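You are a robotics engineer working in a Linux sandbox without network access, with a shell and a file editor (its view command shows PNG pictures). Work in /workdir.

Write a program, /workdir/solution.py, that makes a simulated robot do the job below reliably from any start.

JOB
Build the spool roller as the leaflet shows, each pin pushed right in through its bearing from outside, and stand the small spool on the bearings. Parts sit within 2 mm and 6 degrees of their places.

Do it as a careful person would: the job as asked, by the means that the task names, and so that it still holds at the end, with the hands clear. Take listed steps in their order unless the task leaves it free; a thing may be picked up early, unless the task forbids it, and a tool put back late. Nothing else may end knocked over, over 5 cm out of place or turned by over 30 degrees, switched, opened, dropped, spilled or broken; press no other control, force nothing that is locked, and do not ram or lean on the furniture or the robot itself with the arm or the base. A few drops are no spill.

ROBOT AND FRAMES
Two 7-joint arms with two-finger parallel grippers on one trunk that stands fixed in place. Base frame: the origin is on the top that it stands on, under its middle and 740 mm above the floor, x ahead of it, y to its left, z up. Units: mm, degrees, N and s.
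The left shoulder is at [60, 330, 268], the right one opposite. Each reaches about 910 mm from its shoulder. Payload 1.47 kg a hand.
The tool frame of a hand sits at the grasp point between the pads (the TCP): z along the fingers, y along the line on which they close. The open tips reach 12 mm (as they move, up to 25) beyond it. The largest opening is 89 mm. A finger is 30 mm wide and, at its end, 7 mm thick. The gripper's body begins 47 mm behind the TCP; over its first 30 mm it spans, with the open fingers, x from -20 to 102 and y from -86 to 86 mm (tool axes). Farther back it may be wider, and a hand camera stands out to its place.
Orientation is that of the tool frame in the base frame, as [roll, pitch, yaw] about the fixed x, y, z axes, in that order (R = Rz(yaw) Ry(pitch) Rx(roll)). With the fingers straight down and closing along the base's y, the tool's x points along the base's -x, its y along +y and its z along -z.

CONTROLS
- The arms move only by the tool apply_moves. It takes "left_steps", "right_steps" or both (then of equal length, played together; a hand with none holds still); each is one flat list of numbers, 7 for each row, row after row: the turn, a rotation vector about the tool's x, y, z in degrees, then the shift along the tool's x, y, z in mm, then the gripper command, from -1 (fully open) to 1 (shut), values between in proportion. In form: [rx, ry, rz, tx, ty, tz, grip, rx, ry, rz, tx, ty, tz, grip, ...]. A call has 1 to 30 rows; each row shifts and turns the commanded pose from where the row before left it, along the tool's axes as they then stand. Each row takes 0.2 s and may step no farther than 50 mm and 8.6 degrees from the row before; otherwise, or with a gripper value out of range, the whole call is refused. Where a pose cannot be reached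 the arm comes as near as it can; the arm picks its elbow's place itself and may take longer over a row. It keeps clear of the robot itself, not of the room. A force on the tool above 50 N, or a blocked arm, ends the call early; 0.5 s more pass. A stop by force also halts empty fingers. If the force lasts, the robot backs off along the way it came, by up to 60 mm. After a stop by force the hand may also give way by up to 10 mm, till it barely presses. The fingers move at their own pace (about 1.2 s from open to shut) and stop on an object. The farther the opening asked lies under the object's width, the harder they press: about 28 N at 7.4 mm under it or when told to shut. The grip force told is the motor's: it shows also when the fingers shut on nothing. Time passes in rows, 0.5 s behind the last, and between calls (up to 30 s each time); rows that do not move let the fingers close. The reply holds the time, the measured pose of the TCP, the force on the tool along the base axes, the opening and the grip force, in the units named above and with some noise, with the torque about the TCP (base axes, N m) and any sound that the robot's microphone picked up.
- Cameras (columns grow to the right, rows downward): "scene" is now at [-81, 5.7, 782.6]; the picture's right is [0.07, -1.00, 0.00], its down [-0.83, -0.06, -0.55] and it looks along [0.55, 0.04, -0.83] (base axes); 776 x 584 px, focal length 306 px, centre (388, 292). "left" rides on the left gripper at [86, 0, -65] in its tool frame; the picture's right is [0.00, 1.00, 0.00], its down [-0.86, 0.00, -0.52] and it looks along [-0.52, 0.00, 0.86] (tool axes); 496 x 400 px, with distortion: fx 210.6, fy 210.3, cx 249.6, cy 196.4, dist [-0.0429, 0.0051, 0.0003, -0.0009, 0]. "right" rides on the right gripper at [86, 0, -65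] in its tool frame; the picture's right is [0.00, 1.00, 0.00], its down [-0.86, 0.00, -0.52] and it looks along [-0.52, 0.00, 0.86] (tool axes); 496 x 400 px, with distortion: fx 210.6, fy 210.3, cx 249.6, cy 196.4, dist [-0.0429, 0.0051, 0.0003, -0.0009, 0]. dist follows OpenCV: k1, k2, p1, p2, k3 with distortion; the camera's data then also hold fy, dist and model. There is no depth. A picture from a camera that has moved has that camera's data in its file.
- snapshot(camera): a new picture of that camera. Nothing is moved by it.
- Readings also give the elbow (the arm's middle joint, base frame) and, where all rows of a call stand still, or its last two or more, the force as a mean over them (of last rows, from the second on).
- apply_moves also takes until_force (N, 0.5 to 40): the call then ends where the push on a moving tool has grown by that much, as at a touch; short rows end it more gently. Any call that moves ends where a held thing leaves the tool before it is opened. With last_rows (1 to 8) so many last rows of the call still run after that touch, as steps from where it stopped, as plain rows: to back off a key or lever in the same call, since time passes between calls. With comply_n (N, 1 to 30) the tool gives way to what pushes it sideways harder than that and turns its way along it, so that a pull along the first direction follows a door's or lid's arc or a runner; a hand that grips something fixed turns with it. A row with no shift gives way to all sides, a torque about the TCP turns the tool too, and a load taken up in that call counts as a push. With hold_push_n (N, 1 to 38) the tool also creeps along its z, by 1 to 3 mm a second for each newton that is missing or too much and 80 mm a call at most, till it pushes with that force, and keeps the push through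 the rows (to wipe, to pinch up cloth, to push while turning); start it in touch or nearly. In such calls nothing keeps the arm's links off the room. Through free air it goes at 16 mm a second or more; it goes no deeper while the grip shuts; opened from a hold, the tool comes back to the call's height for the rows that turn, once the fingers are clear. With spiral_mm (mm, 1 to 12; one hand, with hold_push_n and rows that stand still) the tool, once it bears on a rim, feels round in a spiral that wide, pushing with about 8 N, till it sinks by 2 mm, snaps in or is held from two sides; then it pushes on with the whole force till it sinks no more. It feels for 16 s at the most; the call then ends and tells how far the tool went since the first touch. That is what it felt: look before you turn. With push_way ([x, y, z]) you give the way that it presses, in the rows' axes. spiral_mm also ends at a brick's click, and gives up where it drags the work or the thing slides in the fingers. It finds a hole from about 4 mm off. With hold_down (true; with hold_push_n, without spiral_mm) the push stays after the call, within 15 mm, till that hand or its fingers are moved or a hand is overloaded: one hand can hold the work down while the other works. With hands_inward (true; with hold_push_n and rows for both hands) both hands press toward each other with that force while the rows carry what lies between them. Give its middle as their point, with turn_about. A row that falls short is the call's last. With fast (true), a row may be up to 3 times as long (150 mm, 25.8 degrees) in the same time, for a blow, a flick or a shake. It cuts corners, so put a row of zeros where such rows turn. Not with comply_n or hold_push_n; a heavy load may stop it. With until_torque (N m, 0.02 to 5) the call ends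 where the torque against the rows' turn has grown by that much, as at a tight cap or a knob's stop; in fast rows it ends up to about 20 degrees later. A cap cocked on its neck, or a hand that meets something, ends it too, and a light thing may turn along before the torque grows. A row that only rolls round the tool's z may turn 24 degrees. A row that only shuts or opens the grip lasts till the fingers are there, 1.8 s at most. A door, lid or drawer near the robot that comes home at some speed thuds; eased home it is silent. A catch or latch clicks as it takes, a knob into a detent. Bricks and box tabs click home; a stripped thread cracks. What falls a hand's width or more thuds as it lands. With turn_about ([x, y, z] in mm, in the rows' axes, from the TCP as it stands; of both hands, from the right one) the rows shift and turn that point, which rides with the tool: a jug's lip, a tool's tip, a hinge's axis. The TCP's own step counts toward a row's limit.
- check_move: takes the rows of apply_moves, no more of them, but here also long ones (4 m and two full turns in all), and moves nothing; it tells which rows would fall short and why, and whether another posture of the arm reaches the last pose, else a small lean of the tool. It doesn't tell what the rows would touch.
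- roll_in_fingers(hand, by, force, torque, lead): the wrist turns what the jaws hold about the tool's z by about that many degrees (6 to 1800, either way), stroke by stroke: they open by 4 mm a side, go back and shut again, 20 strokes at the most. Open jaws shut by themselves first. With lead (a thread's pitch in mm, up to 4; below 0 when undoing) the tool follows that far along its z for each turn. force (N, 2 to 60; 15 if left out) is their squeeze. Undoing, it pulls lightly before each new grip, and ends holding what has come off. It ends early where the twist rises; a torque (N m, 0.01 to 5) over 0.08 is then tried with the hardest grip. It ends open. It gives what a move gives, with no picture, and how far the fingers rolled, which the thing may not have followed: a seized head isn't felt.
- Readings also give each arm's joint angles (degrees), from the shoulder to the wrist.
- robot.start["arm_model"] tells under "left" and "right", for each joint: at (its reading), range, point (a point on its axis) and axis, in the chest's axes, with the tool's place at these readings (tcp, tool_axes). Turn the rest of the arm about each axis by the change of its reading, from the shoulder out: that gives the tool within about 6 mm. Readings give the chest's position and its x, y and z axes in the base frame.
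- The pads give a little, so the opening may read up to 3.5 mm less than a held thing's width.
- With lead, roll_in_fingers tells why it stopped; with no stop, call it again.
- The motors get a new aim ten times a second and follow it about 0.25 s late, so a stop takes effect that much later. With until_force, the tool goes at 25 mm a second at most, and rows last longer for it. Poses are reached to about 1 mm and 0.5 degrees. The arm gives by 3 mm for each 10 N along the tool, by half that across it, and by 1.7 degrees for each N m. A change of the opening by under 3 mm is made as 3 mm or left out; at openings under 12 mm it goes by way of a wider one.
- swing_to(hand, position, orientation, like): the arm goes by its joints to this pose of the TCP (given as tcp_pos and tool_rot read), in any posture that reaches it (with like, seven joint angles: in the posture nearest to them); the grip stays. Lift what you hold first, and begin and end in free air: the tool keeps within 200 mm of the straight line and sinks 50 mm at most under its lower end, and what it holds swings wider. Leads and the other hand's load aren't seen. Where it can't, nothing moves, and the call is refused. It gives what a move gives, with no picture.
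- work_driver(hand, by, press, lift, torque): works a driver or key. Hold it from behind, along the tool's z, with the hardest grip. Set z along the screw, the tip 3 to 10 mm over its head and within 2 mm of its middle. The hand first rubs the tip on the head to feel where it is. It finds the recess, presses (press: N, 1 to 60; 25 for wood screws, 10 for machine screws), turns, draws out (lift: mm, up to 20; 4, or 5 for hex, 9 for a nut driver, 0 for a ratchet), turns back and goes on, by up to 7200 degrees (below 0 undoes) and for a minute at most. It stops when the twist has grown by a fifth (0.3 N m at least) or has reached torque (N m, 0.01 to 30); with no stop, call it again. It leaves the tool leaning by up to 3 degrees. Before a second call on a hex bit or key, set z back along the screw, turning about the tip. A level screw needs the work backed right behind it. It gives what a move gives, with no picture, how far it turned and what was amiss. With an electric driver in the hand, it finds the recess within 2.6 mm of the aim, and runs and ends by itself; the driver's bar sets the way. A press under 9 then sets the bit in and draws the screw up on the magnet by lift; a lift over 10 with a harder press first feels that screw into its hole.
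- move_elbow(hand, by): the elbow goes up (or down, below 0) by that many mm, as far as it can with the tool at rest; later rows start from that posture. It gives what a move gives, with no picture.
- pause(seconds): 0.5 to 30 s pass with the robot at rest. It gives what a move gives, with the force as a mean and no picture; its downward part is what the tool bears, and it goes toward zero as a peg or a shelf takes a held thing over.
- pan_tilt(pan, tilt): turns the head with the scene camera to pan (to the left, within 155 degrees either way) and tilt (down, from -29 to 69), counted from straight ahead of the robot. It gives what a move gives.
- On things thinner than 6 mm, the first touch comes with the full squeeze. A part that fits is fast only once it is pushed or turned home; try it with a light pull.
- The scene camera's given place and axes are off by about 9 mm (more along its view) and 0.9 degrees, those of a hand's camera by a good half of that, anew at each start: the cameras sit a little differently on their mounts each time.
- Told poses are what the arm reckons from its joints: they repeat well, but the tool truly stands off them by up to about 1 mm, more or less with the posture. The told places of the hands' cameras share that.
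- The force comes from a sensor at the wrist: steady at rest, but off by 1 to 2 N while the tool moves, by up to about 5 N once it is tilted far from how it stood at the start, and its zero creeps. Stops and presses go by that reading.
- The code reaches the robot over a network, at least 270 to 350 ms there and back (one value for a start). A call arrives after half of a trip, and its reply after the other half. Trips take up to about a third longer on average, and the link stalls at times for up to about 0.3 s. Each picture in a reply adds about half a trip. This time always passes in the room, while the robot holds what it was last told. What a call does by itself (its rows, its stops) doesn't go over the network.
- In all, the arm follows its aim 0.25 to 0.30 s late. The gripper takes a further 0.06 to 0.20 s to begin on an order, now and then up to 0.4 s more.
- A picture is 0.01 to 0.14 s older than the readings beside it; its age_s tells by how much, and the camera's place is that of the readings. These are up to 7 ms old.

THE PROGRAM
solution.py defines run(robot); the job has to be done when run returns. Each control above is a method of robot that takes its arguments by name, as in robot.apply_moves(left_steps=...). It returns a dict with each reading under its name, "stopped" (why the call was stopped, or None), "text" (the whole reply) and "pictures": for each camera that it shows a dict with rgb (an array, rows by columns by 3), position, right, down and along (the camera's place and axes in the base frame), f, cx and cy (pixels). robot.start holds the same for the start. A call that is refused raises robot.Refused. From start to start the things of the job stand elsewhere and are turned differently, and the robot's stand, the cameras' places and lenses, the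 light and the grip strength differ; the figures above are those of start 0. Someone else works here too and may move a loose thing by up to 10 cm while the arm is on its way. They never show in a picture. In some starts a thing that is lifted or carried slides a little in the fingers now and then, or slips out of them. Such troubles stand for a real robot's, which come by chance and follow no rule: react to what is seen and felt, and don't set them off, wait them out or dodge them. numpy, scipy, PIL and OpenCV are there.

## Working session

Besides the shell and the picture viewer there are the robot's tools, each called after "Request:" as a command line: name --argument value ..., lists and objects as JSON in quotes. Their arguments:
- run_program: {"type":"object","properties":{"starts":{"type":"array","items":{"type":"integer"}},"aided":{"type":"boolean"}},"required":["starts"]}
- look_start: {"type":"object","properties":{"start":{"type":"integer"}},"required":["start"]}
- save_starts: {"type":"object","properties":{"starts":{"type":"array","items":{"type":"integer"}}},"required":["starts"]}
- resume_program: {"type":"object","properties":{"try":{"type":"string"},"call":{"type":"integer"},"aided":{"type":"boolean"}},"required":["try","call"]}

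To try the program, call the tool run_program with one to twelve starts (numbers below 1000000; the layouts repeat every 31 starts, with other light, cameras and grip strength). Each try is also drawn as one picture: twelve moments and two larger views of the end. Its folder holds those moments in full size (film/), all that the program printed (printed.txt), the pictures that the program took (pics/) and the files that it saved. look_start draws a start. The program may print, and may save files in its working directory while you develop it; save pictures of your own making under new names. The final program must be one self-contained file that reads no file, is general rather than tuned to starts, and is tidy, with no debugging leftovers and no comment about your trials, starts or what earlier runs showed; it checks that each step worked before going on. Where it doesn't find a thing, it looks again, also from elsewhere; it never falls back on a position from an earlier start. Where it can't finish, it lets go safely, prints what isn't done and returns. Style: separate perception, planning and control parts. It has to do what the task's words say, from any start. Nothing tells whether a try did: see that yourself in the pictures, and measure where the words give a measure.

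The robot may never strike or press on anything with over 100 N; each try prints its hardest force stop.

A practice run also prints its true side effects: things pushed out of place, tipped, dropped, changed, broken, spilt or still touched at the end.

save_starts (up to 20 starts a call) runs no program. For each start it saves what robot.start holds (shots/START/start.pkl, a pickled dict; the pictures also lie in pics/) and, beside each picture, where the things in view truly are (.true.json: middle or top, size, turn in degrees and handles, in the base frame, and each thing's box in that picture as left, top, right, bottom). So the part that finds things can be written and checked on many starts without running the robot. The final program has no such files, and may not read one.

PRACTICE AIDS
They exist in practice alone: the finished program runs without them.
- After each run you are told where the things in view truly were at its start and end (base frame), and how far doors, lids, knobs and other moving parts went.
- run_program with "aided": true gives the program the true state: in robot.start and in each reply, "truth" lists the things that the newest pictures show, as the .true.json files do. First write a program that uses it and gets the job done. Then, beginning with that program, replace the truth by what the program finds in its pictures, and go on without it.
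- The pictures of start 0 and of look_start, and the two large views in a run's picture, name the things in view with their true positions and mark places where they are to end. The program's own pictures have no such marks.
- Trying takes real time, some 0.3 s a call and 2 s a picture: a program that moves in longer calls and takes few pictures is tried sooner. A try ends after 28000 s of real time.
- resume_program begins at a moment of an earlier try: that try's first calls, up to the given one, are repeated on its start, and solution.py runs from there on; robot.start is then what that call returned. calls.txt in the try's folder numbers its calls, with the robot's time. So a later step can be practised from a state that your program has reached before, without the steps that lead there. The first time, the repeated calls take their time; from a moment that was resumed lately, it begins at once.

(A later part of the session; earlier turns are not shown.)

```bash
cd /workdir && wc -l src/*.py && cat src/a_geometry.py src/b_models.py src/c_picture.py
```

```text
   166 src/a_geometry.py
   122 src/b_models.py
   194 src/c_picture.py
   427 src/d_find.py
   394 src/e_plan.py
   217 src/f_control.py
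   547 src/g_job.py
  2067 total
"""Builds the spool roller: four bearings into the forks, four pins through them, the spool on top.

Parts of this file: geometry, part models, perception, planning, control, the job.
Lengths are mm, angles degrees, forces N; a pose is a 4 x 4 matrix in the robot's base frame.
"""
import itertools
from collections import Counter, namedtuple
from contextlib import contextmanager, suppress
from functools import cached_property

import cv2
import numpy as np
from numpy.linalg import inv, norm
from scipy.spatial.transform import Rotation


# ======================================================================================
# Geometry
# ======================================================================================

def frame(position=(0, 0, 0), rotation=None):
    pose = np.eye(4)
    pose[:3, 3] = position
    if rotation is not None:
        pose[:3, :3] = rotation
    return pose


def shift(x=0.0, y=0.0, z=0.0):
    return frame((x, y, z))


def turn(axis, angle):
    return frame(rotation=Rotation.from_euler(axis, angle, degrees=True).as_matrix())


def twist(six):
    """The pose given by a shift and a rotation vector."""
    return frame(six[:3], Rotation.from_rotvec(six[3:], degrees=True).as_matrix())


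def rotation_vector(pose):
    return Rotation.from_matrix(pose[:3, :3]).as_rotvec(degrees=True)


def upright(x, y, yaw, z=0.0):
    return shift(x, y, z) @ turn('z', yaw)


def heading(pose):
    return float(np.degrees(np.arctan2(pose[1, 0], pose[0, 0])))


def wrap(angle, period=360.0):
    return (angle + period / 2) % period - period / 2


def moved(pose, points):
    return np.asarray(points, float) @ pose[:3, :3].T + pose[:3, 3]


def apart(a, b):
    """How far two poses stand from each other."""
    return float(norm(a[:3, 3] - b[:3, 3]))


def unit(vectors):
    return vectors / np.maximum(norm(vectors, axis=-1, keepdims=True), 1e-9)


FINGERS_DOWN = turn('x', 180)


class Shape:
    """A union of convex solids, with the edges by which it is recognised in a picture."""

    def __init__(self):
        self.normals, self.offsets, self.first_plane = np.zeros((0, 3)), np.zeros(0), []
        self.edges, self.corners = np.zeros((0, 4, 3)), []

    def loft(self, a, b, edges='abs'):
        """Adds the solid between two rings; edges picks those of ring a, ring b and the sides."""
        middle = (a.mean(0) + b.mean(0)) / 2
        next_a, next_b = np.roll(a, -1, 0), np.roll(b, -1, 0)

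        def outward(normal, point):
            return unit(normal) * np.sign(((point - middle) * normal).sum(-1, keepdims=True))

        sides = outward(np.cross(next_b - a, b - next_a), (a + b) / 2)
        cap_a = outward(np.cross(a - a.mean(0), next_a - a.mean(0)).sum(0), a[0])
        cap_b = outward(np.cross(b - b.mean(0), next_b - b.mean(0)).sum(0), b[0])
        self.first_plane.append(len(self.normals))
        self.normals = np.vstack([self.normals, cap_a, cap_b, sides])
        self.offsets = np.r_[self.offsets, cap_a @ a[0], cap_b @ b[0], (sides * a).sum(1)]
        self.corners.append(np.vstack([a, b]))
        kinds = {'a': (a, next_a, cap_a, sides), 'b': (b, next_b, cap_b, sides),
                 's': (a, b, np.roll(sides, 1, 0), sides)}
        for kind in edges:
            self.edges = np.vstack([self.edges, np.stack(np.broadcast_arrays(*kinds[kind]), 1)])
        return self

    def prism(self, outline, axis, start, end, edges='abs', mirror=(1, 1, 1)):
        return self.loft(ring(outline, axis, start) * mirror, ring(outline, axis, end) * mirror, edges)

    def box(self, xs, ys, zs, edges='abs'):
        return self.prism(rectangle(xs, ys), 2, zs[0], zs[1], edges)

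    def mark(self, loop, normal):
        """Adds a closed line on a face, such as the rim of a hole."""
        line = np.broadcast_arrays(loop, np.roll(loop, -1, 0), np.array(normal, float), np.zeros(3))
        self.edges = np.vstack([self.edges, np.stack(line, 1)])
        return self

    def wire(self, count):
        """Points along all edges."""
        return np.linspace(self.edges[:, 0], self.edges[:, 1], count).reshape(-1, 3)

    def lowest(self, pose):
        return float(moved(pose, np.vstack(self.corners))[:, 2].min())

    def hides(self, eye, points):
        """Which points the shape hides from the eye."""
        rate = (points - eye) @ self.normals.T
        reach = (self.offsets - 0.12 - self.normals @ eye) / np.where(abs(rate) < 1e-9, 1e-9, rate)
        enter = np.maximum.reduceat(np.where(rate < 0, reach, -1e9), self.first_plane, axis=1)
        leave = np.minimum.reduceat(np.where(rate >= 0, reach, 1e9), self.first_plane, axis=1)
        return ((enter < leave) & (enter < 1) & (leave > 0)).any(1)

    def edge_points(self, eye, spacing, outline_only=False):
        """Points on the edges that the eye sees, and the edges' directions there."""
        a, b, face0, face1 = self.edges.transpose(1, 0, 2)
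        front0, front1 = ((eye - a) * face0).sum(1) > 0, ((eye - a) * face1).sum(1) > 0
        crease = front0 & front1 & ((face0 * face1).sum(1) < 0.8)
        used = np.flatnonzero((front0 != front1) | crease)
        counts = np.maximum(1, np.round(norm(b - a, axis=1)[used] / spacing)).astype(int)
        index = np.repeat(used, counts)
        share = np.concatenate([[]] + [(np.arange(n) + 0.5) / n for n in counts])
        points = a[index] + share[:, None] * (b - a)[index]
        outward = (face0 + face1)[index]
        if outline_only:
            sight = unit(points - eye)
            aside = unit(outward - sight * (outward * sight).sum(1, keepdims=True))
            seen = ~self.hides(eye, eye + 3 * (points + 0.5 * aside - eye))
        else:
            seen = ~self.hides(eye, points + 0.25 * outward)
        return points[seen], unit(b - a)[index][seen]


def arc(x, y, radius, start, end, count):
    angles = np.radians(np.linspace(start, end, count))
    return list(zip(x + radius * np.cos(angles), y + radius * np.sin(angles)))


def circle(x, y, radius, count, phase=0.0):
    return arc(x, y, radius, phase, phase + 360 - 360 / count, count)


def rectangle(xs, ys):
    return [(xs[0], ys[0]), (xs[1], ys[0]), (xs[1], ys[1]), (xs[0], ys[1])]


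def ring(outline, axis, level):
    """A flat outline set at a level along an axis."""
    return np.insert(np.array(outline, float), axis, level, axis=1)


# ======================================================================================
# Part models
# ======================================================================================
# Roller base: origin on the table under its middle, x along its length, y along the pins.
FORK_X, SLOT_Y, FORK_FACE_Y = 40.0, 21.0, 33.0
PLATE_TOP, AXLE_Z, CHEEK_TOP, TAB_TOP = 9.0, 26.0, 33.8, 44.0
FORKS = list(itertools.product((-1, 1), (-1, 1)))
# Bearing: origin in its middle, y along its axis.
BEARING_RADIUS, BEARING_WIDTH, BEARING_REST_Z = 11.0, 7.0, 21.0
# Pin: origin on its axis where head and shaft meet, x toward the tip.
HEAD_LENGTH, HEAD_WIDTH, SHAFT_LENGTH, SHAFT_WIDTH, PIN_REST_Z = 14.0, 15.0, 24.0, 7.6, 11.5
# Spool: origin in its middle, y along its axis.
SPOOL_RADIUS, SPOOL_WIDTH, SPOOL_REST_Z = 70.0, 46.0, 75.5
SPOOL_SEATED_Z = AXLE_Z + np.sqrt((SPOOL_RADIUS + BEARING_RADIUS) ** 2 - FORK_X ** 2)
# Parts tray: origin on the table under its middle, x along the rows, y toward the bearings' pockets.
TRAY_FLOOR, TRAY_RIM = 4.0, 9.0
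POCKETS = [shift(x, 50, BEARING_REST_Z) for x in (84, 28, -28, -84)]
RESTS = [upright(x, -40, 90 * np.sign(x), PIN_REST_Z) for x in (84, 28, -28, -84)]
# Gripper, in the tool frame.
FULL_OPENING, FINGER_HALF_WIDTH, PAD_REACH = 89.0, 15.0, 23.5
CAMERA_MOUNT = frame((86, 0, -65), Rotation.from_euler('xyz', (-31.15, 0, 90), degrees=True).as_matrix())


def base_shape():
    plate = [point for k, (sx, sy) in enumerate(((1, 1), (-1, 1), (-1, -1), (1, -1)))
             for point in arc(sx * 62.8, sy * 30.8, 12.2, 90 * k, 90 * k + 90, 6)]
    shape = Shape().prism(plate, 2, 6.2, 7.0, 'b')
    cheek = ([(27.2, 7), (52.85, 7)] + arc(48.85, CHEEK_TOP - 4, 4, 0, 90, 5)
             + arc(31.2, CHEEK_TOP - 4, 4, 90, 180, 5))
    for sx, sy in FORKS:
        mirror = (sx, sy, 1)
        shape.prism(cheek, 1, 9, 17, mirror=mirror).prism(cheek, 1, 25.1, 32.9, mirror=mirror)
        shape.prism(rectangle((27.2, 52.85), (7, 22.9)), 1, 16.5, 25.6, 's', mirror)
    tab = [(24.6, 7), (31.05, 7), (31.05, TAB_TOP), (28.8, TAB_TOP), (24.6, 36.2)]
    for sy in (-1, 1):
        shape.prism(tab, 0, -12, 12, mirror=(1, sy, 1))
    return shape


def bearing_shape():
    shape = Shape().prism(circle(0, 0, BEARING_RADIUS, 32), 1, -BEARING_WIDTH / 2, BEARING_WIDTH / 2)
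    for side, seal_rim in itertools.product((-1, 1), (6.0, 9.6)):
        shape.mark(ring(circle(0, 0, seal_rim, 24), 1, side * BEARING_WIDTH / 2), (0, side, 0))
    return shape


def pocketed_bearing_shape():
    shape = bearing_shape()
    for side in (-1, 1):
        shape.box((-13, 13), (side * 4, side * 7), (TRAY_FLOOR - BEARING_REST_Z, -3.3), 'b')
        shape.box((side * 11.5, side * 14.5), (-4, 4), (TRAY_FLOOR - BEARING_REST_Z, -3.3), 'b')
    return shape


def pin_shape():
    shaft = circle(0, 0, SHAFT_WIDTH / 2, 24)
    shape = Shape().prism(circle(0, 0, 8.0, 8, 22.5), 0, 0.2 - HEAD_LENGTH, 0)
    shape.prism(shaft, 0, -0.5, SHAFT_LENGTH - 2.35, 'bs')
    return shape.loft(ring(shaft, 0, SHAFT_LENGTH - 2.35), ring(circle(0, 0, 2, 24), 0, SHAFT_LENGTH), 'bs')


def spool_shape():
    shape = Shape().prism(circle(0, 0, 58.4, 48), 1, -18.7, 18.7)
    for side in (-1, 1):
        shape.prism(circle(0, 0, SPOOL_RADIUS, 60), 1, side * 19, side * SPOOL_WIDTH / 2)
    return shape


def tray_shape():
    shape = Shape().box((-130, 130), (-100, 100), (0, TRAY_FLOOR), '')
    for side in (-1, 1):
        shape.box((-130, 130), (side * 96, side * 100), (0, TRAY_RIM), 'ab')
        shape.box((side * 126, side * 130), (-100, 100), (0, TRAY_RIM), 'ab')
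    return shape.mark(ring(rectangle((-125.8, 125.8), (-95.8, 95.8)), 2, TRAY_FLOOR), (0, 0, 1))


def leaflet_shape():
    shape = Shape().prism([(-96.5, 0), (-92, 0), (55, 263), (52, 265)], 0, -210, 210)
    shape.box((-210, 210), (-94, 96.5), (0, 2), 'b')
    for x in (-140, 140):
        shape.prism([(-93, 0), (96, 0), (15, 235)], 0, x - 1, x + 1, '')
    return shape


def tip_reach(opening):
    """How far the finger tips reach beyond the TCP; they swing on links as they open."""
    return -31.3 + float(np.sqrt(54.85 ** 2 - (opening / 2 - 8.9) ** 2))


def finger_shape(opening):
    inner, tip, shape = opening / 2 + 0.2, tip_reach(opening), Shape()
    for side in (-1, 1):
        shape.box((-14.75, 14.75), (side * inner, side * (inner + 7)), (tip - 32, tip), 'bs')
        shape.box((-7.8, 7.8), (side * (inner + 6), side * (inner + 13.6)), (tip - 32, tip - 10.4), 'bs')
    return shape


def gripper_screen(opening, margin):
    """All of the gripper that stands in its own camera's view, grown by a margin."""
    inner, tip, shape = opening / 2 - margin, tip_reach(opening) + margin, Shape()
    for side in (-1, 1):
        shape.box((-15 - margin, 15 + margin), (side * inner, side * (inner + 7 + 2 * margin)), (-60, tip))
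        shape.box((-8 - margin, 8 + margin), (side * inner, side * (inner + 14 + 2 * margin)), (-60, tip - 10))
    links = [(side * (inner + out), z) for side, order in ((1, 1), (-1, -1))
             for out, z in ((20, tip - 38), (50, -44), (50, -62))[::order]]
    return shape.prism(links, 0, -16, 16).box((-40, 40), (-52, 52), (-62, -43))


BASE, BEARING, PIN, SPOOL = base_shape(), bearing_shape(), pin_shape(), spool_shape()
TRAY, LEAFLET, POCKETED_BEARING = tray_shape(), leaflet_shape(), pocketed_bearing_shape()


def bearing_seat(fork):
    """A bearing's place in a fork, in the base's frame."""
    return shift(fork[0] * FORK_X, fork[1] * SLOT_Y, AXLE_Z)


def pin_seat(fork):
    """A pin's place in a fork, in the base's frame."""
    return upright(fork[0] * FORK_X, fork[1] * FORK_FACE_Y, -90 * fork[1], AXLE_Z)


# ======================================================================================
# Perception: pictures and model fitting
# ======================================================================================

WOOD_TINT = (0.15, 0.32)


def before_camera(corners, near=15.0):
    """The corners of that part of a convex solid which lies in front of the camera."""
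    if corners[:, 2].min() > near:
        return corners
    front, behind = corners[corners[:, 2] > near][:, None], corners[corners[:, 2] <= near]
    cuts = front + (behind - front) * (front[..., 2:] - near) / (front[..., 2:] - behind[:, 2:])
    return np.vstack([front[:, 0], cuts.reshape(-1, 3)])


class Picture:
    """A picture with its camera's pose; of a hand camera also with the tool's pose and opening."""

    def __init__(self, data, tool=None, opening=None, mount=None, load=None):
        self.rgb, self.tool, self.opening, self.load = data['rgb'], tool, opening, load
        self.smooth = cv2.GaussianBlur(self.rgb.astype(np.float32), (0, 0), 0.6)
        self.size = np.array(self.rgb.shape[1::-1])
        self.focal = np.array([data['f'], data.get('fy', data['f'])])
        self.centre = np.array([data['cx'], data['cy']]) - 0.5
        self.lens = np.array(data.get('dist', np.zeros(5)), float)
        if tool is None:
            self.pose = frame(data['position'], np.array([data['right'], data['down'], data['along']]).T)
        else:
            self.pose = tool @ mount

    def pixels(self, points):
        """Where points given in the camera's frame show."""
        x, y = np.moveaxis(points[..., :2] / np.maximum(points[..., 2:], 1.0), -1, 0)
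        k1, k2, p1, p2, k3 = self.lens
        r2 = x * x + y * y
        near = np.minimum(r2, 4.0)
        gain = 1 + near * (k1 + near * (k2 + near * k3))
        bent = np.stack([x * gain + 2 * p1 * x * y + p2 * (r2 + 2 * x * x),
                         y * gain + 2 * p2 * x * y + p1 * (r2 + 2 * y * y)], -1)
        return np.clip(bent * self.focal + self.centre, -5000, 5000)

    def project(self, points):
        return self.pixels(moved(inv(self.pose), points))

    def on_level(self, pixels, z):
        """The points at height z that show at these pixels."""
        flat = ((np.asarray(pixels, float) - self.centre) / self.focal).reshape(-1, 1, 2)
        flat = cv2.undistortPoints(flat, np.eye(3), self.lens).reshape(-1, 2)
        rays = np.c_[flat, np.ones(len(flat))] @ self.pose[:3, :3].T
        return self.pose[:3, 3] + rays * ((z - self.pose[2, 3]) / np.minimum(rays[:, 2:], -1e-3))

    def holds(self, pixels, border=4):
        return ((pixels >= border) & (pixels < self.size - 1 - border)).all(-1)

    def sample(self, image, pixels, smooth=cv2.INTER_LINEAR):
        return cv2.remap(image, pixels.astype(np.float32), None, smooth, borderMode=cv2.BORDER_REPLICATE)

    def silhouette(self, shape, pose):
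        mask, view = np.zeros(self.rgb.shape[:2], np.uint8), inv(self.pose) @ pose
        solids = [before_camera(moved(view, solid)) for solid in shape.corners]
        corners = np.round(self.pixels(np.vstack(solids)) * 8).astype(np.int32)
        for solid in np.split(corners, np.cumsum([len(solid) for solid in solids[:-1]], dtype=int)):
            if len(solid):
                cv2.fillConvexPoly(mask, cv2.convexHull(solid), 1, shift=3)
        return mask.view(bool)

    def screens(self, margin=1.5):
        """What of the hand and its load stands in the view, as (shape, pose) pairs."""
        if self.tool is None:
            return []
        load = [] if self.load is None else [(self.load[0], self.tool @ self.load[1])]
        return [(gripper_screen(self.opening, margin), self.tool)] + load

    def free_of(self, screens=()):
        """The pixels that neither the hand nor these (shape, pose) pairs cover."""
        mask = np.ones(self.rgb.shape[:2], bool)
        for screen in self.screens() + list(screens):
            mask &= ~self.silhouette(*screen)
        return mask

    @cached_property
    def colours(self):
        """Masks of the colours that matter, judged against the table's wood to undo a colour cast."""
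        red, green, blue = np.moveaxis(np.log(self.smooth + 8), 2, 0)
        redness, yellowness, light = red - green, green - blue, self.smooth.max(2)
        wood = (redness > -0.02) & (redness < 0.3) & (yellowness > 0.18) & (yellowness < 0.6) & (light > 70)
        glaring = (light > 215) & (redness > 0.17) & (redness > 0.7 * yellowness)
        orange = ((redness > 0.34) | glaring) & (yellowness > 0.18) & (light > 65)
        if wood.sum() > 2000:
            redness = redness + np.clip(WOOD_TINT[0] - np.median(redness[wood]), -0.05, 0.05)
            yellowness = yellowness + np.clip(WOOD_TINT[1] - np.median(yellowness[wood]), -0.05, 0.05)
            light = light / np.median(light[wood])
        else:
            light = light / 180
        return {'teal': (redness < -0.28) & (abs(yellowness) < 0.35),
                'orange': orange,
                'purple': (yellowness < -0.35) & (redness > 0.1) & (blue > red),
                'grey': (yellowness < 0.085) & (yellowness > -0.3) & (abs(redness) < 0.2) & (light > 0.3),
                'cream': (yellowness >= 0.085) & (yellowness <= 0.2) & (abs(redness) < 0.2) & (light > 0.3),
                'black': (light < 0.36) & (redness > -0.25),
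                'wood': (abs(redness - 0.14) < 0.18) & (yellowness > 0.2) & (light > 0.3) & ~orange}

    @cached_property
    def brightness(self):
        return np.log(cv2.GaussianBlur(self.rgb.max(2).astype(np.float32), (0, 0), 0.4) + 15)

    @cached_property
    def orangeness(self):
        return cv2.GaussianBlur(self.colours['orange'].astype(np.float32), (0, 0), 0.8)

    def mask(self, names):
        return np.any([self.colours[name] for name in names.split()], 0)

    def find_edges(self, pixels, normals, reach):
        """Along each normal, the offset to the likeliest edge, and that edge's strength."""
        offsets = np.arange(-reach - 1, reach + 1.01, 0.5)
        lines = pixels[:, None] + offsets[None, :, None] * normals[:, None]
        along = normals[:, None, ::-1] * (-1, 1)
        profile = sum(self.sample(self.smooth, lines + k * along, cv2.INTER_CUBIC) for k in (-1, 0, 1)) / 3
        slope, offsets = norm(profile[:, 2:] - profile[:, :-2], axis=2), offsets[1:-1]
        peak = (slope[:, 1:-1] >= slope[:, 2:]) & (slope[:, 1:-1] > slope[:, :-2])
        merit = peak * np.sqrt(slope[:, 1:-1]) * np.exp(-(offsets[1:-1] / reach) ** 2)
        rows, best = np.arange(len(pixels)), merit.argmax(1) + 1
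        before, top, after = slope[rows, best - 1], slope[rows, best], slope[rows, best + 1]
        fine = 0.25 * (before - after) / np.minimum(before - 2 * top + after, -1e-6)
        return offsets[best] + fine, top * (merit.max(1) > 0)


class Sighting:
    """A shape in a picture; place gives its pose in the camera's frame from the fitted values."""

    def __init__(self, picture, shape, place, screens=(), spacing=1.0, outline_only=False):
        self.picture, self.shape, self.place = picture, shape, place
        self.screens, self.spacing, self.outline_only = screens, spacing, outline_only
        self.expected, self.support = 0, 0.0

    def match(self, values, reach):
        """Pairs the shape's visible edge points with edges of the picture."""
        picture, pose = self.picture, self.place(values)
        points, ways = self.shape.edge_points(inv(pose)[:3, 3], self.spacing, self.outline_only)
        pixels = picture.pixels(moved(pose, points))
        normals = unit(picture.pixels(moved(pose, points + 0.1 * ways)) - pixels)[:, ::-1] * (1, -1)
        seen = picture.holds(pixels)
        for screen, screen_pose in self.screens:
            camera = inv(screen_pose) @ picture.pose
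            seen &= ~screen.hides(camera[:3, 3], moved(camera @ pose, points))
        self.points, self.normals, self.expected = points[seen], normals[seen], int(seen.sum())
        self.targets, self.weights = pixels[seen], np.zeros(self.expected)
        if self.expected:
            offsets, strength = picture.find_edges(self.targets, self.normals, reach)
            self.targets = self.targets + offsets[:, None] * self.normals
            self.weights = np.minimum(strength / 20, 1) * (strength > 4)

    def misfit(self, values):
        pixels = self.picture.pixels(moved(self.place(values), self.points))
        return ((pixels - self.targets) * self.normals).sum(1)


def fit_edges(sightings, spread, reaches):
    """The values, around zero with the given spread, that lay the shapes on the pictures' edges."""
    spread = np.array(spread, float)
    free, values = np.flatnonzero(spread), np.zeros(len(spread))
    prior = 0.5 / spread[free] ** 2

    def misfit(at):
        return np.concatenate([sighting.misfit(at) for sighting in sightings])

    for reach in reaches:
        for sighting in sightings:
            sighting.match(values, reach)
        weights, error = np.concatenate([s.weights for s in sightings]), misfit(values)
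        slopes = np.stack([misfit(values + 0.01 * np.eye(len(values))[k]) - error for k in free], 1) / 0.01
        step = np.zeros(len(free))
        for _ in range(10):
            trust = weights / (1 + ((error + slopes @ step) / max(0.35, reach / 4)) ** 2) ** 1.5
            step = -np.linalg.solve(slopes.T @ (slopes * trust[:, None]) + np.diag(prior),
                                    slopes.T @ (trust * error) + prior * values[free])
        values[free] += step
    for sighting in sightings:
        on_edge = (abs(sighting.misfit(values)) < 0.8) & (sighting.weights > 0)
        sighting.support = on_edge.sum() / max(sighting.expected, 1)
    return values


def fit_pose(picture, shape, guess, spread, reaches, screens=None, spacing=1.0):
    """A shape's pose near a guess, and the share of its edges that the picture bears out."""
    start = inv(picture.pose) @ guess
    sighting = Sighting(picture, shape, lambda v: start @ twist(v),
                        picture.screens() if screens is None else screens, spacing)
    pose = guess @ twist(fit_edges([sighting], spread, reaches))
    return pose, (sighting.support if sighting.expected >= 25 else 0.0)
```

```bash
cd /workdir && cat src/d_find.py
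```

```text
# ======================================================================================
# Perception: finding the things
# ======================================================================================

class Overlay:
    """Rates how well a shape's silhouette covers one mask and is surrounded by another."""

    def __init__(self, picture, shape, inside, outside):
        self.picture, self.shape = picture, shape
        self.weights = inside.astype(np.float32) - (outside & ~inside)

    def sums(self, pose):
        """Weight and area of the silhouette, and of a band around it."""
        body = self.picture.silhouette(self.shape, pose).view(np.uint8)
        left, top, width, height = cv2.boundingRect(body)
        band = max(2, round(np.sqrt(width * height) / 18))
        window = np.s_[max(top - band, 0):top + height + band, max(left - band, 0):left + width + band]
        body, weights = body[window], self.weights[window]
        around = cv2.dilate(body, np.ones((2 * band + 1,) * 2, np.uint8)) - body
        known = abs(weights)
        return [float((values * area).sum()) for area in (body, around) for values in (weights, known)]

    def score(self, pose):
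        body, _, around, _ = self.sums(pose)
        return body - 1.5 * around

    def match(self, pose):
        """1 where the silhouette is filled and stands out all round, 0 where it doesn't stand out."""
        body, body_area, around, around_area = self.sums(pose)
        return (body / (body_area + 10) - around / (around_area + 10)) / 2

    def slide(self, pose, step, radius):
        """Slides and turns the shape on the table, in ever finer steps, to where it scores best."""
        best, finest = self.score(pose), step / 12
        for _ in range(60):
            centre, angle = shift(*pose[:3, 3]), np.degrees(step / radius)
            tried = [shift(step * x, step * y) @ pose for x, y in ((1, 0), (-1, 0), (0, 1), (0, -1))]
            tried += [centre @ turn('z', way * angle) @ inv(centre) @ pose for way in (1, -1)]
            scores = [self.score(other) for other in tried]
            if max(scores) > best:
                best, pose = max(scores), tried[int(np.argmax(scores))]
            elif step > finest:
                step /= 2
            else:
                break
        return pose

    def search(self, seeds, step, radius, keep):
        """The best pose that grows out of the likeliest seeds, or None."""
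        seeds = sorted(seeds, key=self.match, reverse=True)[:keep]
        return max((self.slide(seed, step, radius) for seed in seeds), key=self.match, default=None)


def spots(picture, mask, z, pitch):
    """Places on a grid over the table, at height z, that show inside a mask."""
    xs, ys = np.meshgrid(np.arange(0, 900, pitch), np.arange(-700, 700, pitch))
    points = np.c_[xs.ravel(), ys.ravel(), np.full(xs.size, z)]
    pixels = picture.project(points).round().astype(int)
    shown = picture.holds(pixels, 0) & (moved(inv(picture.pose), points)[:, 2] > 20)
    return points[shown][mask[pixels[shown, 1], pixels[shown, 0]], :2]


def table_top(picture):
    """The part of a picture that the table's wood spans."""
    wood = cv2.morphologyEx(picture.colours['wood'].view(np.uint8), cv2.MORPH_OPEN, np.ones((15, 15), np.uint8))
    if not wood.any():
        return wood.view(bool)
    return cv2.fillConvexPoly(wood, cv2.convexHull(cv2.findNonZero(wood)), 1).view(bool)


class Kind:
    """How a large thing on the table is told: its shape and size, its colours, and those around it."""

    def __init__(self, shape, radius, own, around, marker=None, z=0.0, period=180):
        self.shape, self.radius, self.z, self.period = shape, radius, z, period
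        self.own, self.around, self.marker = own, around, marker or own

    def overlay(self, picture, free):
        return Overlay(picture, self.shape, picture.mask(self.own) & free, picture.mask(self.around) & free)

    def search(self, picture, free):
        """Looks all over the free part of a picture; gives a rough pose and how well it matches."""
        overlay, marks = self.overlay(picture, free), picture.mask(self.marker) & free & table_top(picture)
        seeds = [upright(x, y, yaw, self.z) for x, y in spots(picture, marks, 1.5 * self.z + 5, self.radius / 5)
                 for yaw in range(0, self.period, 20)]
        pose = overlay.search(seeds, self.radius / 6, self.radius, 12)
        return pose, (0.0 if pose is None else overlay.match(pose))

    def measure(self, picture, rough, screens=()):
        """The exact pose near a rough one, or None where the picture doesn't bear it out."""
        overlay = self.overlay(picture, picture.free_of(screens))
        rough = upright(*rough[:2, 3], heading(rough), self.z)
        slid = overlay.slide(rough, self.radius / 8, self.radius)
        fits = [fit_pose(picture, self.shape, seed, (5, 5, 1, 0.3, 0.3, 3), (5, 3, 2, 2, 1.5),
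                         picture.screens() + list(screens), self.radius / 50)
                for seed in [rough, slid] + [slid @ shift(x, y) for x, y in circle(0, 0, 3.5, 6)]]
        pose, support = max(fits, key=lambda fit: fit[1])
        LOG(self, support, overlay.match(pose), pose)
        return pose if support > 0.55 and overlay.match(pose) > 0.5 else None

    def locate(self, picture, near, screens=()):
        """The exact pose, looked for near the last one and then all over the picture; or None."""
        pose = None if near is None else self.measure(picture, near, screens)
        if pose is None:
            rough, match = self.search(picture, picture.free_of(screens))
            pose = self.measure(picture, rough, screens) if match > 0.5 else None
        if pose is not None and near is not None and abs(wrap(heading(pose) - heading(near))) > self.period / 2:
            pose = pose @ turn('z', 180)
        return pose


BASE_KIND = Kind(BASE, 75, 'teal', 'wood cream grey')
TRAY_KIND = Kind(TRAY, 150, 'grey orange black', 'wood cream', marker='grey')
SPOOL_KIND = Kind(SPOOL, 60, 'purple black', 'wood cream grey', marker='purple', z=SPOOL_REST_Z)
LEAFLET_KIND = Kind(LEAFLET, 220, 'grey cream black teal purple', 'wood', period=360)


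def camera_mount(picture):
    """Where a hand's camera truly sits, told by its view of the fingers; None if they don't show well."""
    fingers = Sighting(picture, finger_shape(picture.opening), lambda v: inv(twist(v) @ CAMERA_MOUNT),
                       outline_only=True)
    values = fit_edges([fingers], (6, 6, 6, 0.6, 0.6, 0.6), (20, 16, 12, 8, 5, 3, 2, 1.5))
    LOG('mount', fingers.support, values)
    return twist(values) @ CAMERA_MOUNT if fingers.support > 0.75 else None


def table_outline(picture):
    """The table's outline in the base frame, from the wood that shows near the robot."""
    wood = cv2.morphologyEx(picture.colours['wood'].view(np.uint8), cv2.MORPH_OPEN, np.ones((9, 9), np.uint8))
    places = picture.on_level(np.argwhere(wood)[::5, ::-1], 0)[:, :2] if wood.any() else np.zeros((0, 2))
    places = places[norm(places, axis=1) < 1000]
    return cv2.convexHull(places.astype(np.float32))[:, 0] if len(places) > 100 else None


def pins_side_down(picture, tray):
    """The tray's pose, turned so that the pins lie on its -y side."""
    orange = np.argwhere(picture.colours['orange'] & picture.silhouette(TRAY, tray))[:, ::-1]
    side = moved(inv(tray), picture.on_level(orange, PIN_REST_Z))[:, 1].mean() if len(orange) else 0
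    return tray @ turn('z', 180) if side > 0 else tray


# ======================================================================================
# Perception: the bearings and the pins
# ======================================================================================

def bearing_likeness(picture, centres, axes):
    """How much a black seal between two steel rings shows on the near face of each supposed bearing."""
    sight = unit(picture.pose[:3, 3] - centres)
    facing, across = (sight * axes).sum(1, keepdims=True), unit(np.cross(axes, sight))
    faces = centres + axes * np.sign(facing) * BEARING_WIDTH / 2
    spokes = np.array(circle(0, 0, 1, 12)) @ np.stack([across, np.cross(axes, across)], 1)
    inner, seal, outer = (picture.sample(picture.brightness, picture.project(faces[:, None] + radius * spokes))
                          for radius in (5.0, 7.8, 10.6))
    contrast = np.clip(inner - seal, -0.3, 0.6) + np.clip(outer - seal, -0.3, 0.6)
    return contrast.mean(1) / 1.2 * np.minimum(2.5 * abs(facing[:, 0]), 1)


def pin_likeness(picture, centres, axes):
    """How well orange fills the outline of each supposed pin, and ends there."""
    sight = unit(picture.pose[:3, 3] - centres)
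    facing, across = abs((sight * axes).sum(1))[:, None, None], unit(np.cross(axes, sight))[:, None]
    onward = np.cross(sight[:, None], across)
    stations = np.array([(along, side * radius) for side in (-1, 1) for along, radius in
                         ((-12, 7.7), (-7, 7.7), (-2, 7.7), (8, 3.8), (14, 3.8), (20, 3.8))])[:, :, None]
    ends = np.array(2 * [(-HEAD_LENGTH, -7.7), (SHAFT_LENGTH, 1)])[:, :, None]

    def orange(gap):
        flanks = stations[:, 0] * axes[:, None] + (stations[:, 1] + gap * np.sign(stations[:, 1])) * across
        tips = ends[:, 0] * axes[:, None] + (ends[:, 1] * facing + gap * np.sign(ends[:, 1])) * onward
        points = centres[:, None] + np.concatenate([flanks, tips], 1)
        return picture.sample(picture.orangeness, picture.project(points)).mean(1)

    return orange(-1.7) - orange(1.7)


def seal_marks(picture):
    """Narrow dark lines."""
    return cv2.morphologyEx(picture.brightness, cv2.MORPH_BLACKHAT, np.ones((7, 7))) * ~picture.mask('teal orange')


class SmallPart:
    """How a pin or a bearing is told in any attitude.

    Its state is x, y, z and the azimuth and elevation of its axis; axis turns the x axis onto that one."""

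    def __init__(self, name, shape, axis, marks, likeness, least_likeness):
        self.name, self.shape, self.axis = name, shape, axis
        self.marks, self.likeness, self.least_likeness = marks, likeness, least_likeness

    def pose(self, state):
        x, y, z, azimuth, elevation = state
        return upright(x, y, azimuth, z) @ turn('y', -elevation) @ self.axis

    def rate(self, pictures, states, shunned):
        azimuth, elevation = np.radians(states[:, 3:].T)
        axes = np.c_[np.cos(elevation) * np.cos(azimuth), np.cos(elevation) * np.sin(azimuth), np.sin(elevation)]
        scores = np.mean([self.likeness(picture, states[:, :3], axes) for picture in pictures], 0)
        for pose in shunned:
            scores[norm(states[:, :3] - pose[:3, 3], axis=1) < 7] = 0
        return scores

    def search(self, pictures, middle, spread, count, shunned=()):
        """The likeliest state around a given one, away from some poses; and how like the part it looks."""
        random, spread = np.random.default_rng(0), np.array(spread, float)
        states = middle + spread * random.uniform(-1, 1, (count, 5))
        for scale in 1, 0.7, 0.5, 0.3, 0.2, 0.1:
            scores = self.rate(pictures, states, shunned)
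            best = states[np.argsort(-scores)[:round(2 + 50 * scale)]]
            steps = scale * np.minimum(spread, (2.5, 2.5, 3, 20, 20)) * random.normal(size=(15, len(best), 5))
            states = np.vstack([best, *np.clip(best + steps, middle - 1.3 * spread, middle + 1.3 * spread)])
        x, y, z, azimuth, elevation = best[0]
        if abs(elevation) > 90:
            azimuth, elevation = azimuth + 180, wrap(180 - elevation)
        return np.array([x, y, z, azimuth, elevation]), float(scores.max())

    def refine(self, pictures, state, spread, screens=()):
        """The state nearby that lays the part's edges on those of the pictures, and the share that fits."""
        sightings = [Sighting(picture, self.shape, lambda v, view=inv(picture.pose): view @ self.pose(state + v),
                              picture.screens() + list(screens), 0.7) for picture in pictures]
        return state + fit_edges(sightings, spread, (3, 2, 1.5)), np.mean([s.support for s in sightings])

    def suspects(self, picture, free, shunned):
        """Where a wide picture may show such a part, as (likeness, place) pairs."""
        for pose in shunned:
            free = free & ~cv2.dilate(picture.silhouette(self.shape, pose).view(np.uint8), np.ones((7, 7))).view(bool)
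        marks = cv2.GaussianBlur(self.marks(picture) * free, (0, 0), 4)
        peaks = np.argwhere((marks == cv2.dilate(marks, np.ones((15, 15)))) & (marks > 0.12))[:, ::-1]
        places = picture.on_level(peaks, 13) if len(peaks) else np.zeros((0, 3))
        return [(self.search([picture], np.r_[place, 0, 0], (10, 10, 8, 180, 90), 3000, shunned)[1], place)
                for place in places if norm(place - picture.pose[:3, 3]) < 330]

    def measure(self, pictures, place, bench):
        """The state of the stray part near a place, from pictures taken round it; or None."""
        rough, likeness = self.search(pictures, np.r_[place[:2], 21, 0, 0], (14, 14, 15, 180, 90), 30000,
                                      bench.placed(self))
        state, support = self.refine(pictures, rough, (1.5, 1.5, 1.5, 4, 4), [(BASE, bench.base)])
        LOG('stray', likeness, support, rough, state)
        if likeness < self.least_likeness or support < 0.45:
            return None
        state[4] = next((level for level, within in ((0, 4), (90, 10), (-90, 10)) if abs(state[4] - level) < within),
                        state[4])
        floor, *_, top = bench.floor_at(state[:3])
        if abs(state[4]) == 90:
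            state[3] = heading(floor)
        gap = self.shape.lowest(self.pose(state)) - top
        state[2] -= gap if gap < 1.5 else 0
        return state


BEARINGS = SmallPart('bearing', BEARING, turn('z', -90), seal_marks, bearing_likeness, 0.4)
PINS = SmallPart('pin', PIN, np.eye(4), lambda picture: picture.orangeness, pin_likeness, 0.65)


def pocketed_bearing(picture, pose):
    """The pose of a pocket's bearing where its black seal shows; or None."""
    light, face = picture.smooth.mean(2), np.sign((inv(pose) @ picture.pose)[1, 3]) * BEARING_WIDTH / 2
    seal = ring(arc(0, 0, 7.8, 15, 165, 11), 1, face)
    shifts = np.array(list(itertools.product(range(-3, 4), range(-3, 4), [0])))
    dark = picture.sample(light, picture.project(moved(pose, seal + shifts[:, None]))).mean(1).min()
    floor = ring(circle(0, 0, 27, 16), 2, TRAY_FLOOR - BEARING_REST_Z)
    share = dark / np.median(picture.sample(light, picture.project(moved(pose, floor[None]))))
    LOG('pocket', share)
    return pose if share < 0.46 else None


def measure_pocketed_bearing(picture, rough):
    """A bearing's exact pose across its pocket, seen along the row; or None."""
    fits = [fit_pose(picture, POCKETED_BEARING, rough @ shift(y=y), (1, 2, 0, 0, 0, 1), (3, 2, 1.5), spacing=0.7)
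            for y in np.arange(-4.5, 5, 1.5)]
    pose, support = max(fits, key=lambda fit: fit[1])
    LOG('bearing', support, inv(rough) @ pose)
    return rough @ shift(y=(inv(rough) @ pose)[1, 3]) if support > 0.5 else None


def racked_pin(picture, rough):
    """The pose of the pin that lies on its rest; or None."""
    state, likeness = PINS.search([picture], np.r_[rough[:3, 3], heading(rough), 0], (5, 5, 0, 6, 0), 500)
    state, support = PINS.refine([picture], state, (2, 2, 0, 3, 0))
    LOG('racked pin', likeness, support, inv(rough) @ PINS.pose(state))
    return PINS.pose(state) if likeness > 0.6 and support > 0.5 else None


def measure_held_pin(picture, held):
    """The pin's pose in the tool frame, anew where its two ends show that it has slid."""
    pose = picture.tool @ held
    head, tip = picture.project(moved(pose, [(-HEAD_LENGTH, 0, 0), (SHAFT_LENGTH, 0, 0)]))
    way, steps = unit(tip - head), np.arange(-30, norm(tip - head) + 20, 0.25)
    lines = head + steps[:, None] * way + np.array([-1.5, 0, 1.5])[:, None, None] * way[::-1] * (1, -1)
    profile = picture.sample(picture.smooth, lines).mean(0)
    orange = np.log((profile[:, 0] + 8) / (profile[:, 1] + 8)) > 0.36
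    slope = norm(np.roll(profile, 2, 0) - np.roll(profile, -2, 0), axis=1)
    middle, ends = np.searchsorted(steps, norm(tip - head) / 2), []
    for side in (-1, 1):
        run = int(np.argmin(orange[middle::side]))
        near_end = np.clip(middle + side * np.arange(run - 24, run + 8), 0, len(steps) - 1)
        ends.append(steps[near_end[slope[near_end].argmax()]])
    slides = np.array([shift(z=z) for z in np.arange(-10, 10, 0.25)])[:, None] @ [
        turn('y', pitch) for pitch in np.arange(-25, 25, 0.5)]
    slides = slides.reshape(-1, 4, 4)
    tried = pose @ slides
    spans = (picture.project(np.vstack(PIN.corners) @ tried[:, :3, :3].swapaxes(1, 2) + tried[:, None, :3, 3])
             - head) @ way
    misfit = norm(np.c_[spans.min(1), spans.max(1)] - ends, axis=1)
    slide = slides[misfit.argmin()]
    LOG('held pin', misfit.min(), slide, moved(slide, (SHAFT_LENGTH, 0, 0))[2])
    slid = abs(moved(slide, (SHAFT_LENGTH, 0, 0))[2]) > 2.2 or norm(rotation_vector(slide)) > 4
    return held @ slide if slid and orange[middle] and misfit.min() < 2 else held


def has_bearing(picture, base, fork):
    """Whether a steel rim shows in a fork's slot, with nothing lying across the cheeks."""
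    def share(names, points):
        pixels = picture.project(moved(base @ bearing_seat(fork), points[None]))
        return picture.sample(picture.mask(names).astype(np.float32), pixels).mean()

    rim = np.vstack([ring(arc(0, 0, BEARING_RADIUS, 60, 120, 9), 1, y) for y in (-1.5, 0, 1.5)])
    cheeks = [ring([(x, y) for x in range(-8, 9, 2)], 2, CHEEK_TOP - AXLE_Z) for y in (-8.5, 8.5)]
    LOG('teal in slot', fork, share('teal black', rim), min(share('teal', top) for top in cheeks))
    return share('teal black', rim) < 0.5 < min(share('teal', top) for top in cheeks)


def pin_standout(picture, base, fork):
    """How far a fork's pin has still to go, or None where there is no pin."""
    seat, orange = base @ pin_seat(fork), picture.colours['orange'].astype(np.float32)
    along = np.arange(0, 45, 0.25)
    lines = np.array([[(-x, y, HEAD_WIDTH / 2) for x in along] for y in (-2, 0, 2)])
    shown = picture.sample(orange, picture.project(moved(seat, lines))).mean(0) > 0.5
    if shown.sum() < 4 * 8:
        return None
    rough = seat @ shift(HEAD_LENGTH - along[shown].max())
    pose, support = fit_pose(picture, PIN, rough, (1, 0.3, 0.3, 8, 1, 1), (2, 1.5, 1.5),
                             picture.screens() + [(BASE, base)], 0.7)
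    LOG('standout', fork, along[shown].max() - HEAD_LENGTH, support, inv(seat) @ pose)
    return float(-(inv(seat) @ pose)[0, 3]) if support > 0.42 else None


# ======================================================================================
# Perception: what is known of the bench
# ======================================================================================

class Bench:
    """What is known of the things on the table; a pose is None until the thing has been seen."""

    KINDS = {'leaflet': LEAFLET_KIND, 'base': BASE_KIND, 'spool': SPOOL_KIND, 'tray': TRAY_KIND}

    def __init__(self):
        self.leaflet = self.base = self.spool = self.spool_tray = self.tray = self.outline = None
        self.bearings = set()    # the forks that have their bearing
        self.pins = {}           # for each fork with a pin, how far that has still to go
        self.stock = {BEARINGS: {}, PINS: {}}    # the poses of the parts on the tray, by their place in the row
        self.misses = Counter()  # how often a part could not be taken from its place on the tray
        self.lost_at = None      # where a part last left the fingers

    def missing(self):
        return [name for name in self.KINDS if getattr(self, name) is None]

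    def survey(self, picture, names):
        """Looks for the named things in a picture of the scene camera."""
        free = picture.free_of()
        for name, kind in self.KINDS.items():
            if name in names:
                pose, match = kind.search(picture, free)
                LOG(name, match, pose)
                if match > 0.5:
                    setattr(self, name, pins_side_down(picture, pose) if name == 'tray' else pose)
            if getattr(self, name) is not None:
                free &= ~picture.silhouette(kind.shape, getattr(self, name))
        if self.spool is not None and self.spool_tray is None:
            self.spool_tray = shift(z=-self.spool[2, 3]) @ self.spool
        if self.outline is None:
            self.outline = table_outline(picture)

    def correct(self, error):
        """Takes out the shift by which the scene camera is off."""
        for name in ('leaflet', 'spool', 'spool_tray', 'tray'):
            setattr(self, name, shift(*error) @ getattr(self, name))
        if self.outline is not None:
            self.outline = self.outline + np.float32(error)

    def see_base(self, picture):
        """Measures the base in a hand's picture; tells how far it is from where it was thought, or None."""
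        base = BASE_KIND.locate(picture, self.base, [(LEAFLET, self.leaflet), (SPOOL, self.spool)])
        if base is None:
            return None
        surprise, self.base = apart(base, self.base) + abs(wrap(heading(base) - heading(self.base))), base
        return surprise

    def see_forks(self, picture):
        """Reads the forks' state off a picture from above, with the base's +y side taken to the left."""
        if abs(heading(self.base)) > 90:
            self.base = self.base @ turn('z', 180)
        self.bearings = {fork for fork in FORKS if has_bearing(picture, self.base, fork)}
        standouts = {fork: pin_standout(picture, self.base, fork) for fork in FORKS}
        self.pins = {fork: standout for fork, standout in standouts.items() if standout is not None}

    def see_stock(self, picture):
        """Reads off which parts are in their places on the tray; one that was missed twice counts as a stray."""
        for part, places, found in (BEARINGS, POCKETS, pocketed_bearing), (PINS, RESTS, racked_pin):
            poses = {k: found(picture, self.tray @ place) for k, place in enumerate(places) if self.misses[part, k] < 2}
            self.stock[part] = {k: pose for k, pose in poses.items() if pose is not None}

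    def placed(self, part):
        """The poses of those bearings or pins that are in the roller or in their places on the tray."""
        seats = ([bearing_seat(fork) for fork in self.bearings] if part is BEARINGS else
                 [pin_seat(fork) @ shift(-standout) for fork, standout in self.pins.items()])
        return [self.base @ seat for seat in seats] + list(self.stock[part].values())

    def suspects(self, part, picture):
        """The places on the table where a wide picture may show a stray part."""
        free = picture.free_of([(LEAFLET, self.leaflet), (SPOOL, self.spool)])
        return [(likeness, place) for likeness, place in part.suspects(picture, free, self.placed(part))
                if likeness > 0.25 and self.inside_table(place[None])[0] > -25]

    def floors(self):
        """The flat things that a small part may lie on, as pose, half length, half width and top."""
        flats = ((self.base, 75, 43, PLATE_TOP), (self.tray, 130, 100, TRAY_FLOOR),
                 (self.spool_tray, 100, 80, TRAY_FLOOR), (np.eye(4), 2000, 2000, 0.0))
        return [flat for flat in flats if flat[0] is not None]

    def floor_at(self, place):
        return next(flat for flat in self.floors() if (abs(moved(inv(flat[0]), place)[:2]) < flat[1:3]).all())

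    def inside_table(self, places):
        """How far places lie inside the table's edge."""
        if self.outline is None:
            return np.full(len(places), 1000.0)
        return np.array([cv2.pointPolygonTest(self.outline, (float(x), float(y)), True) for x, y in places[:, :2]])
```

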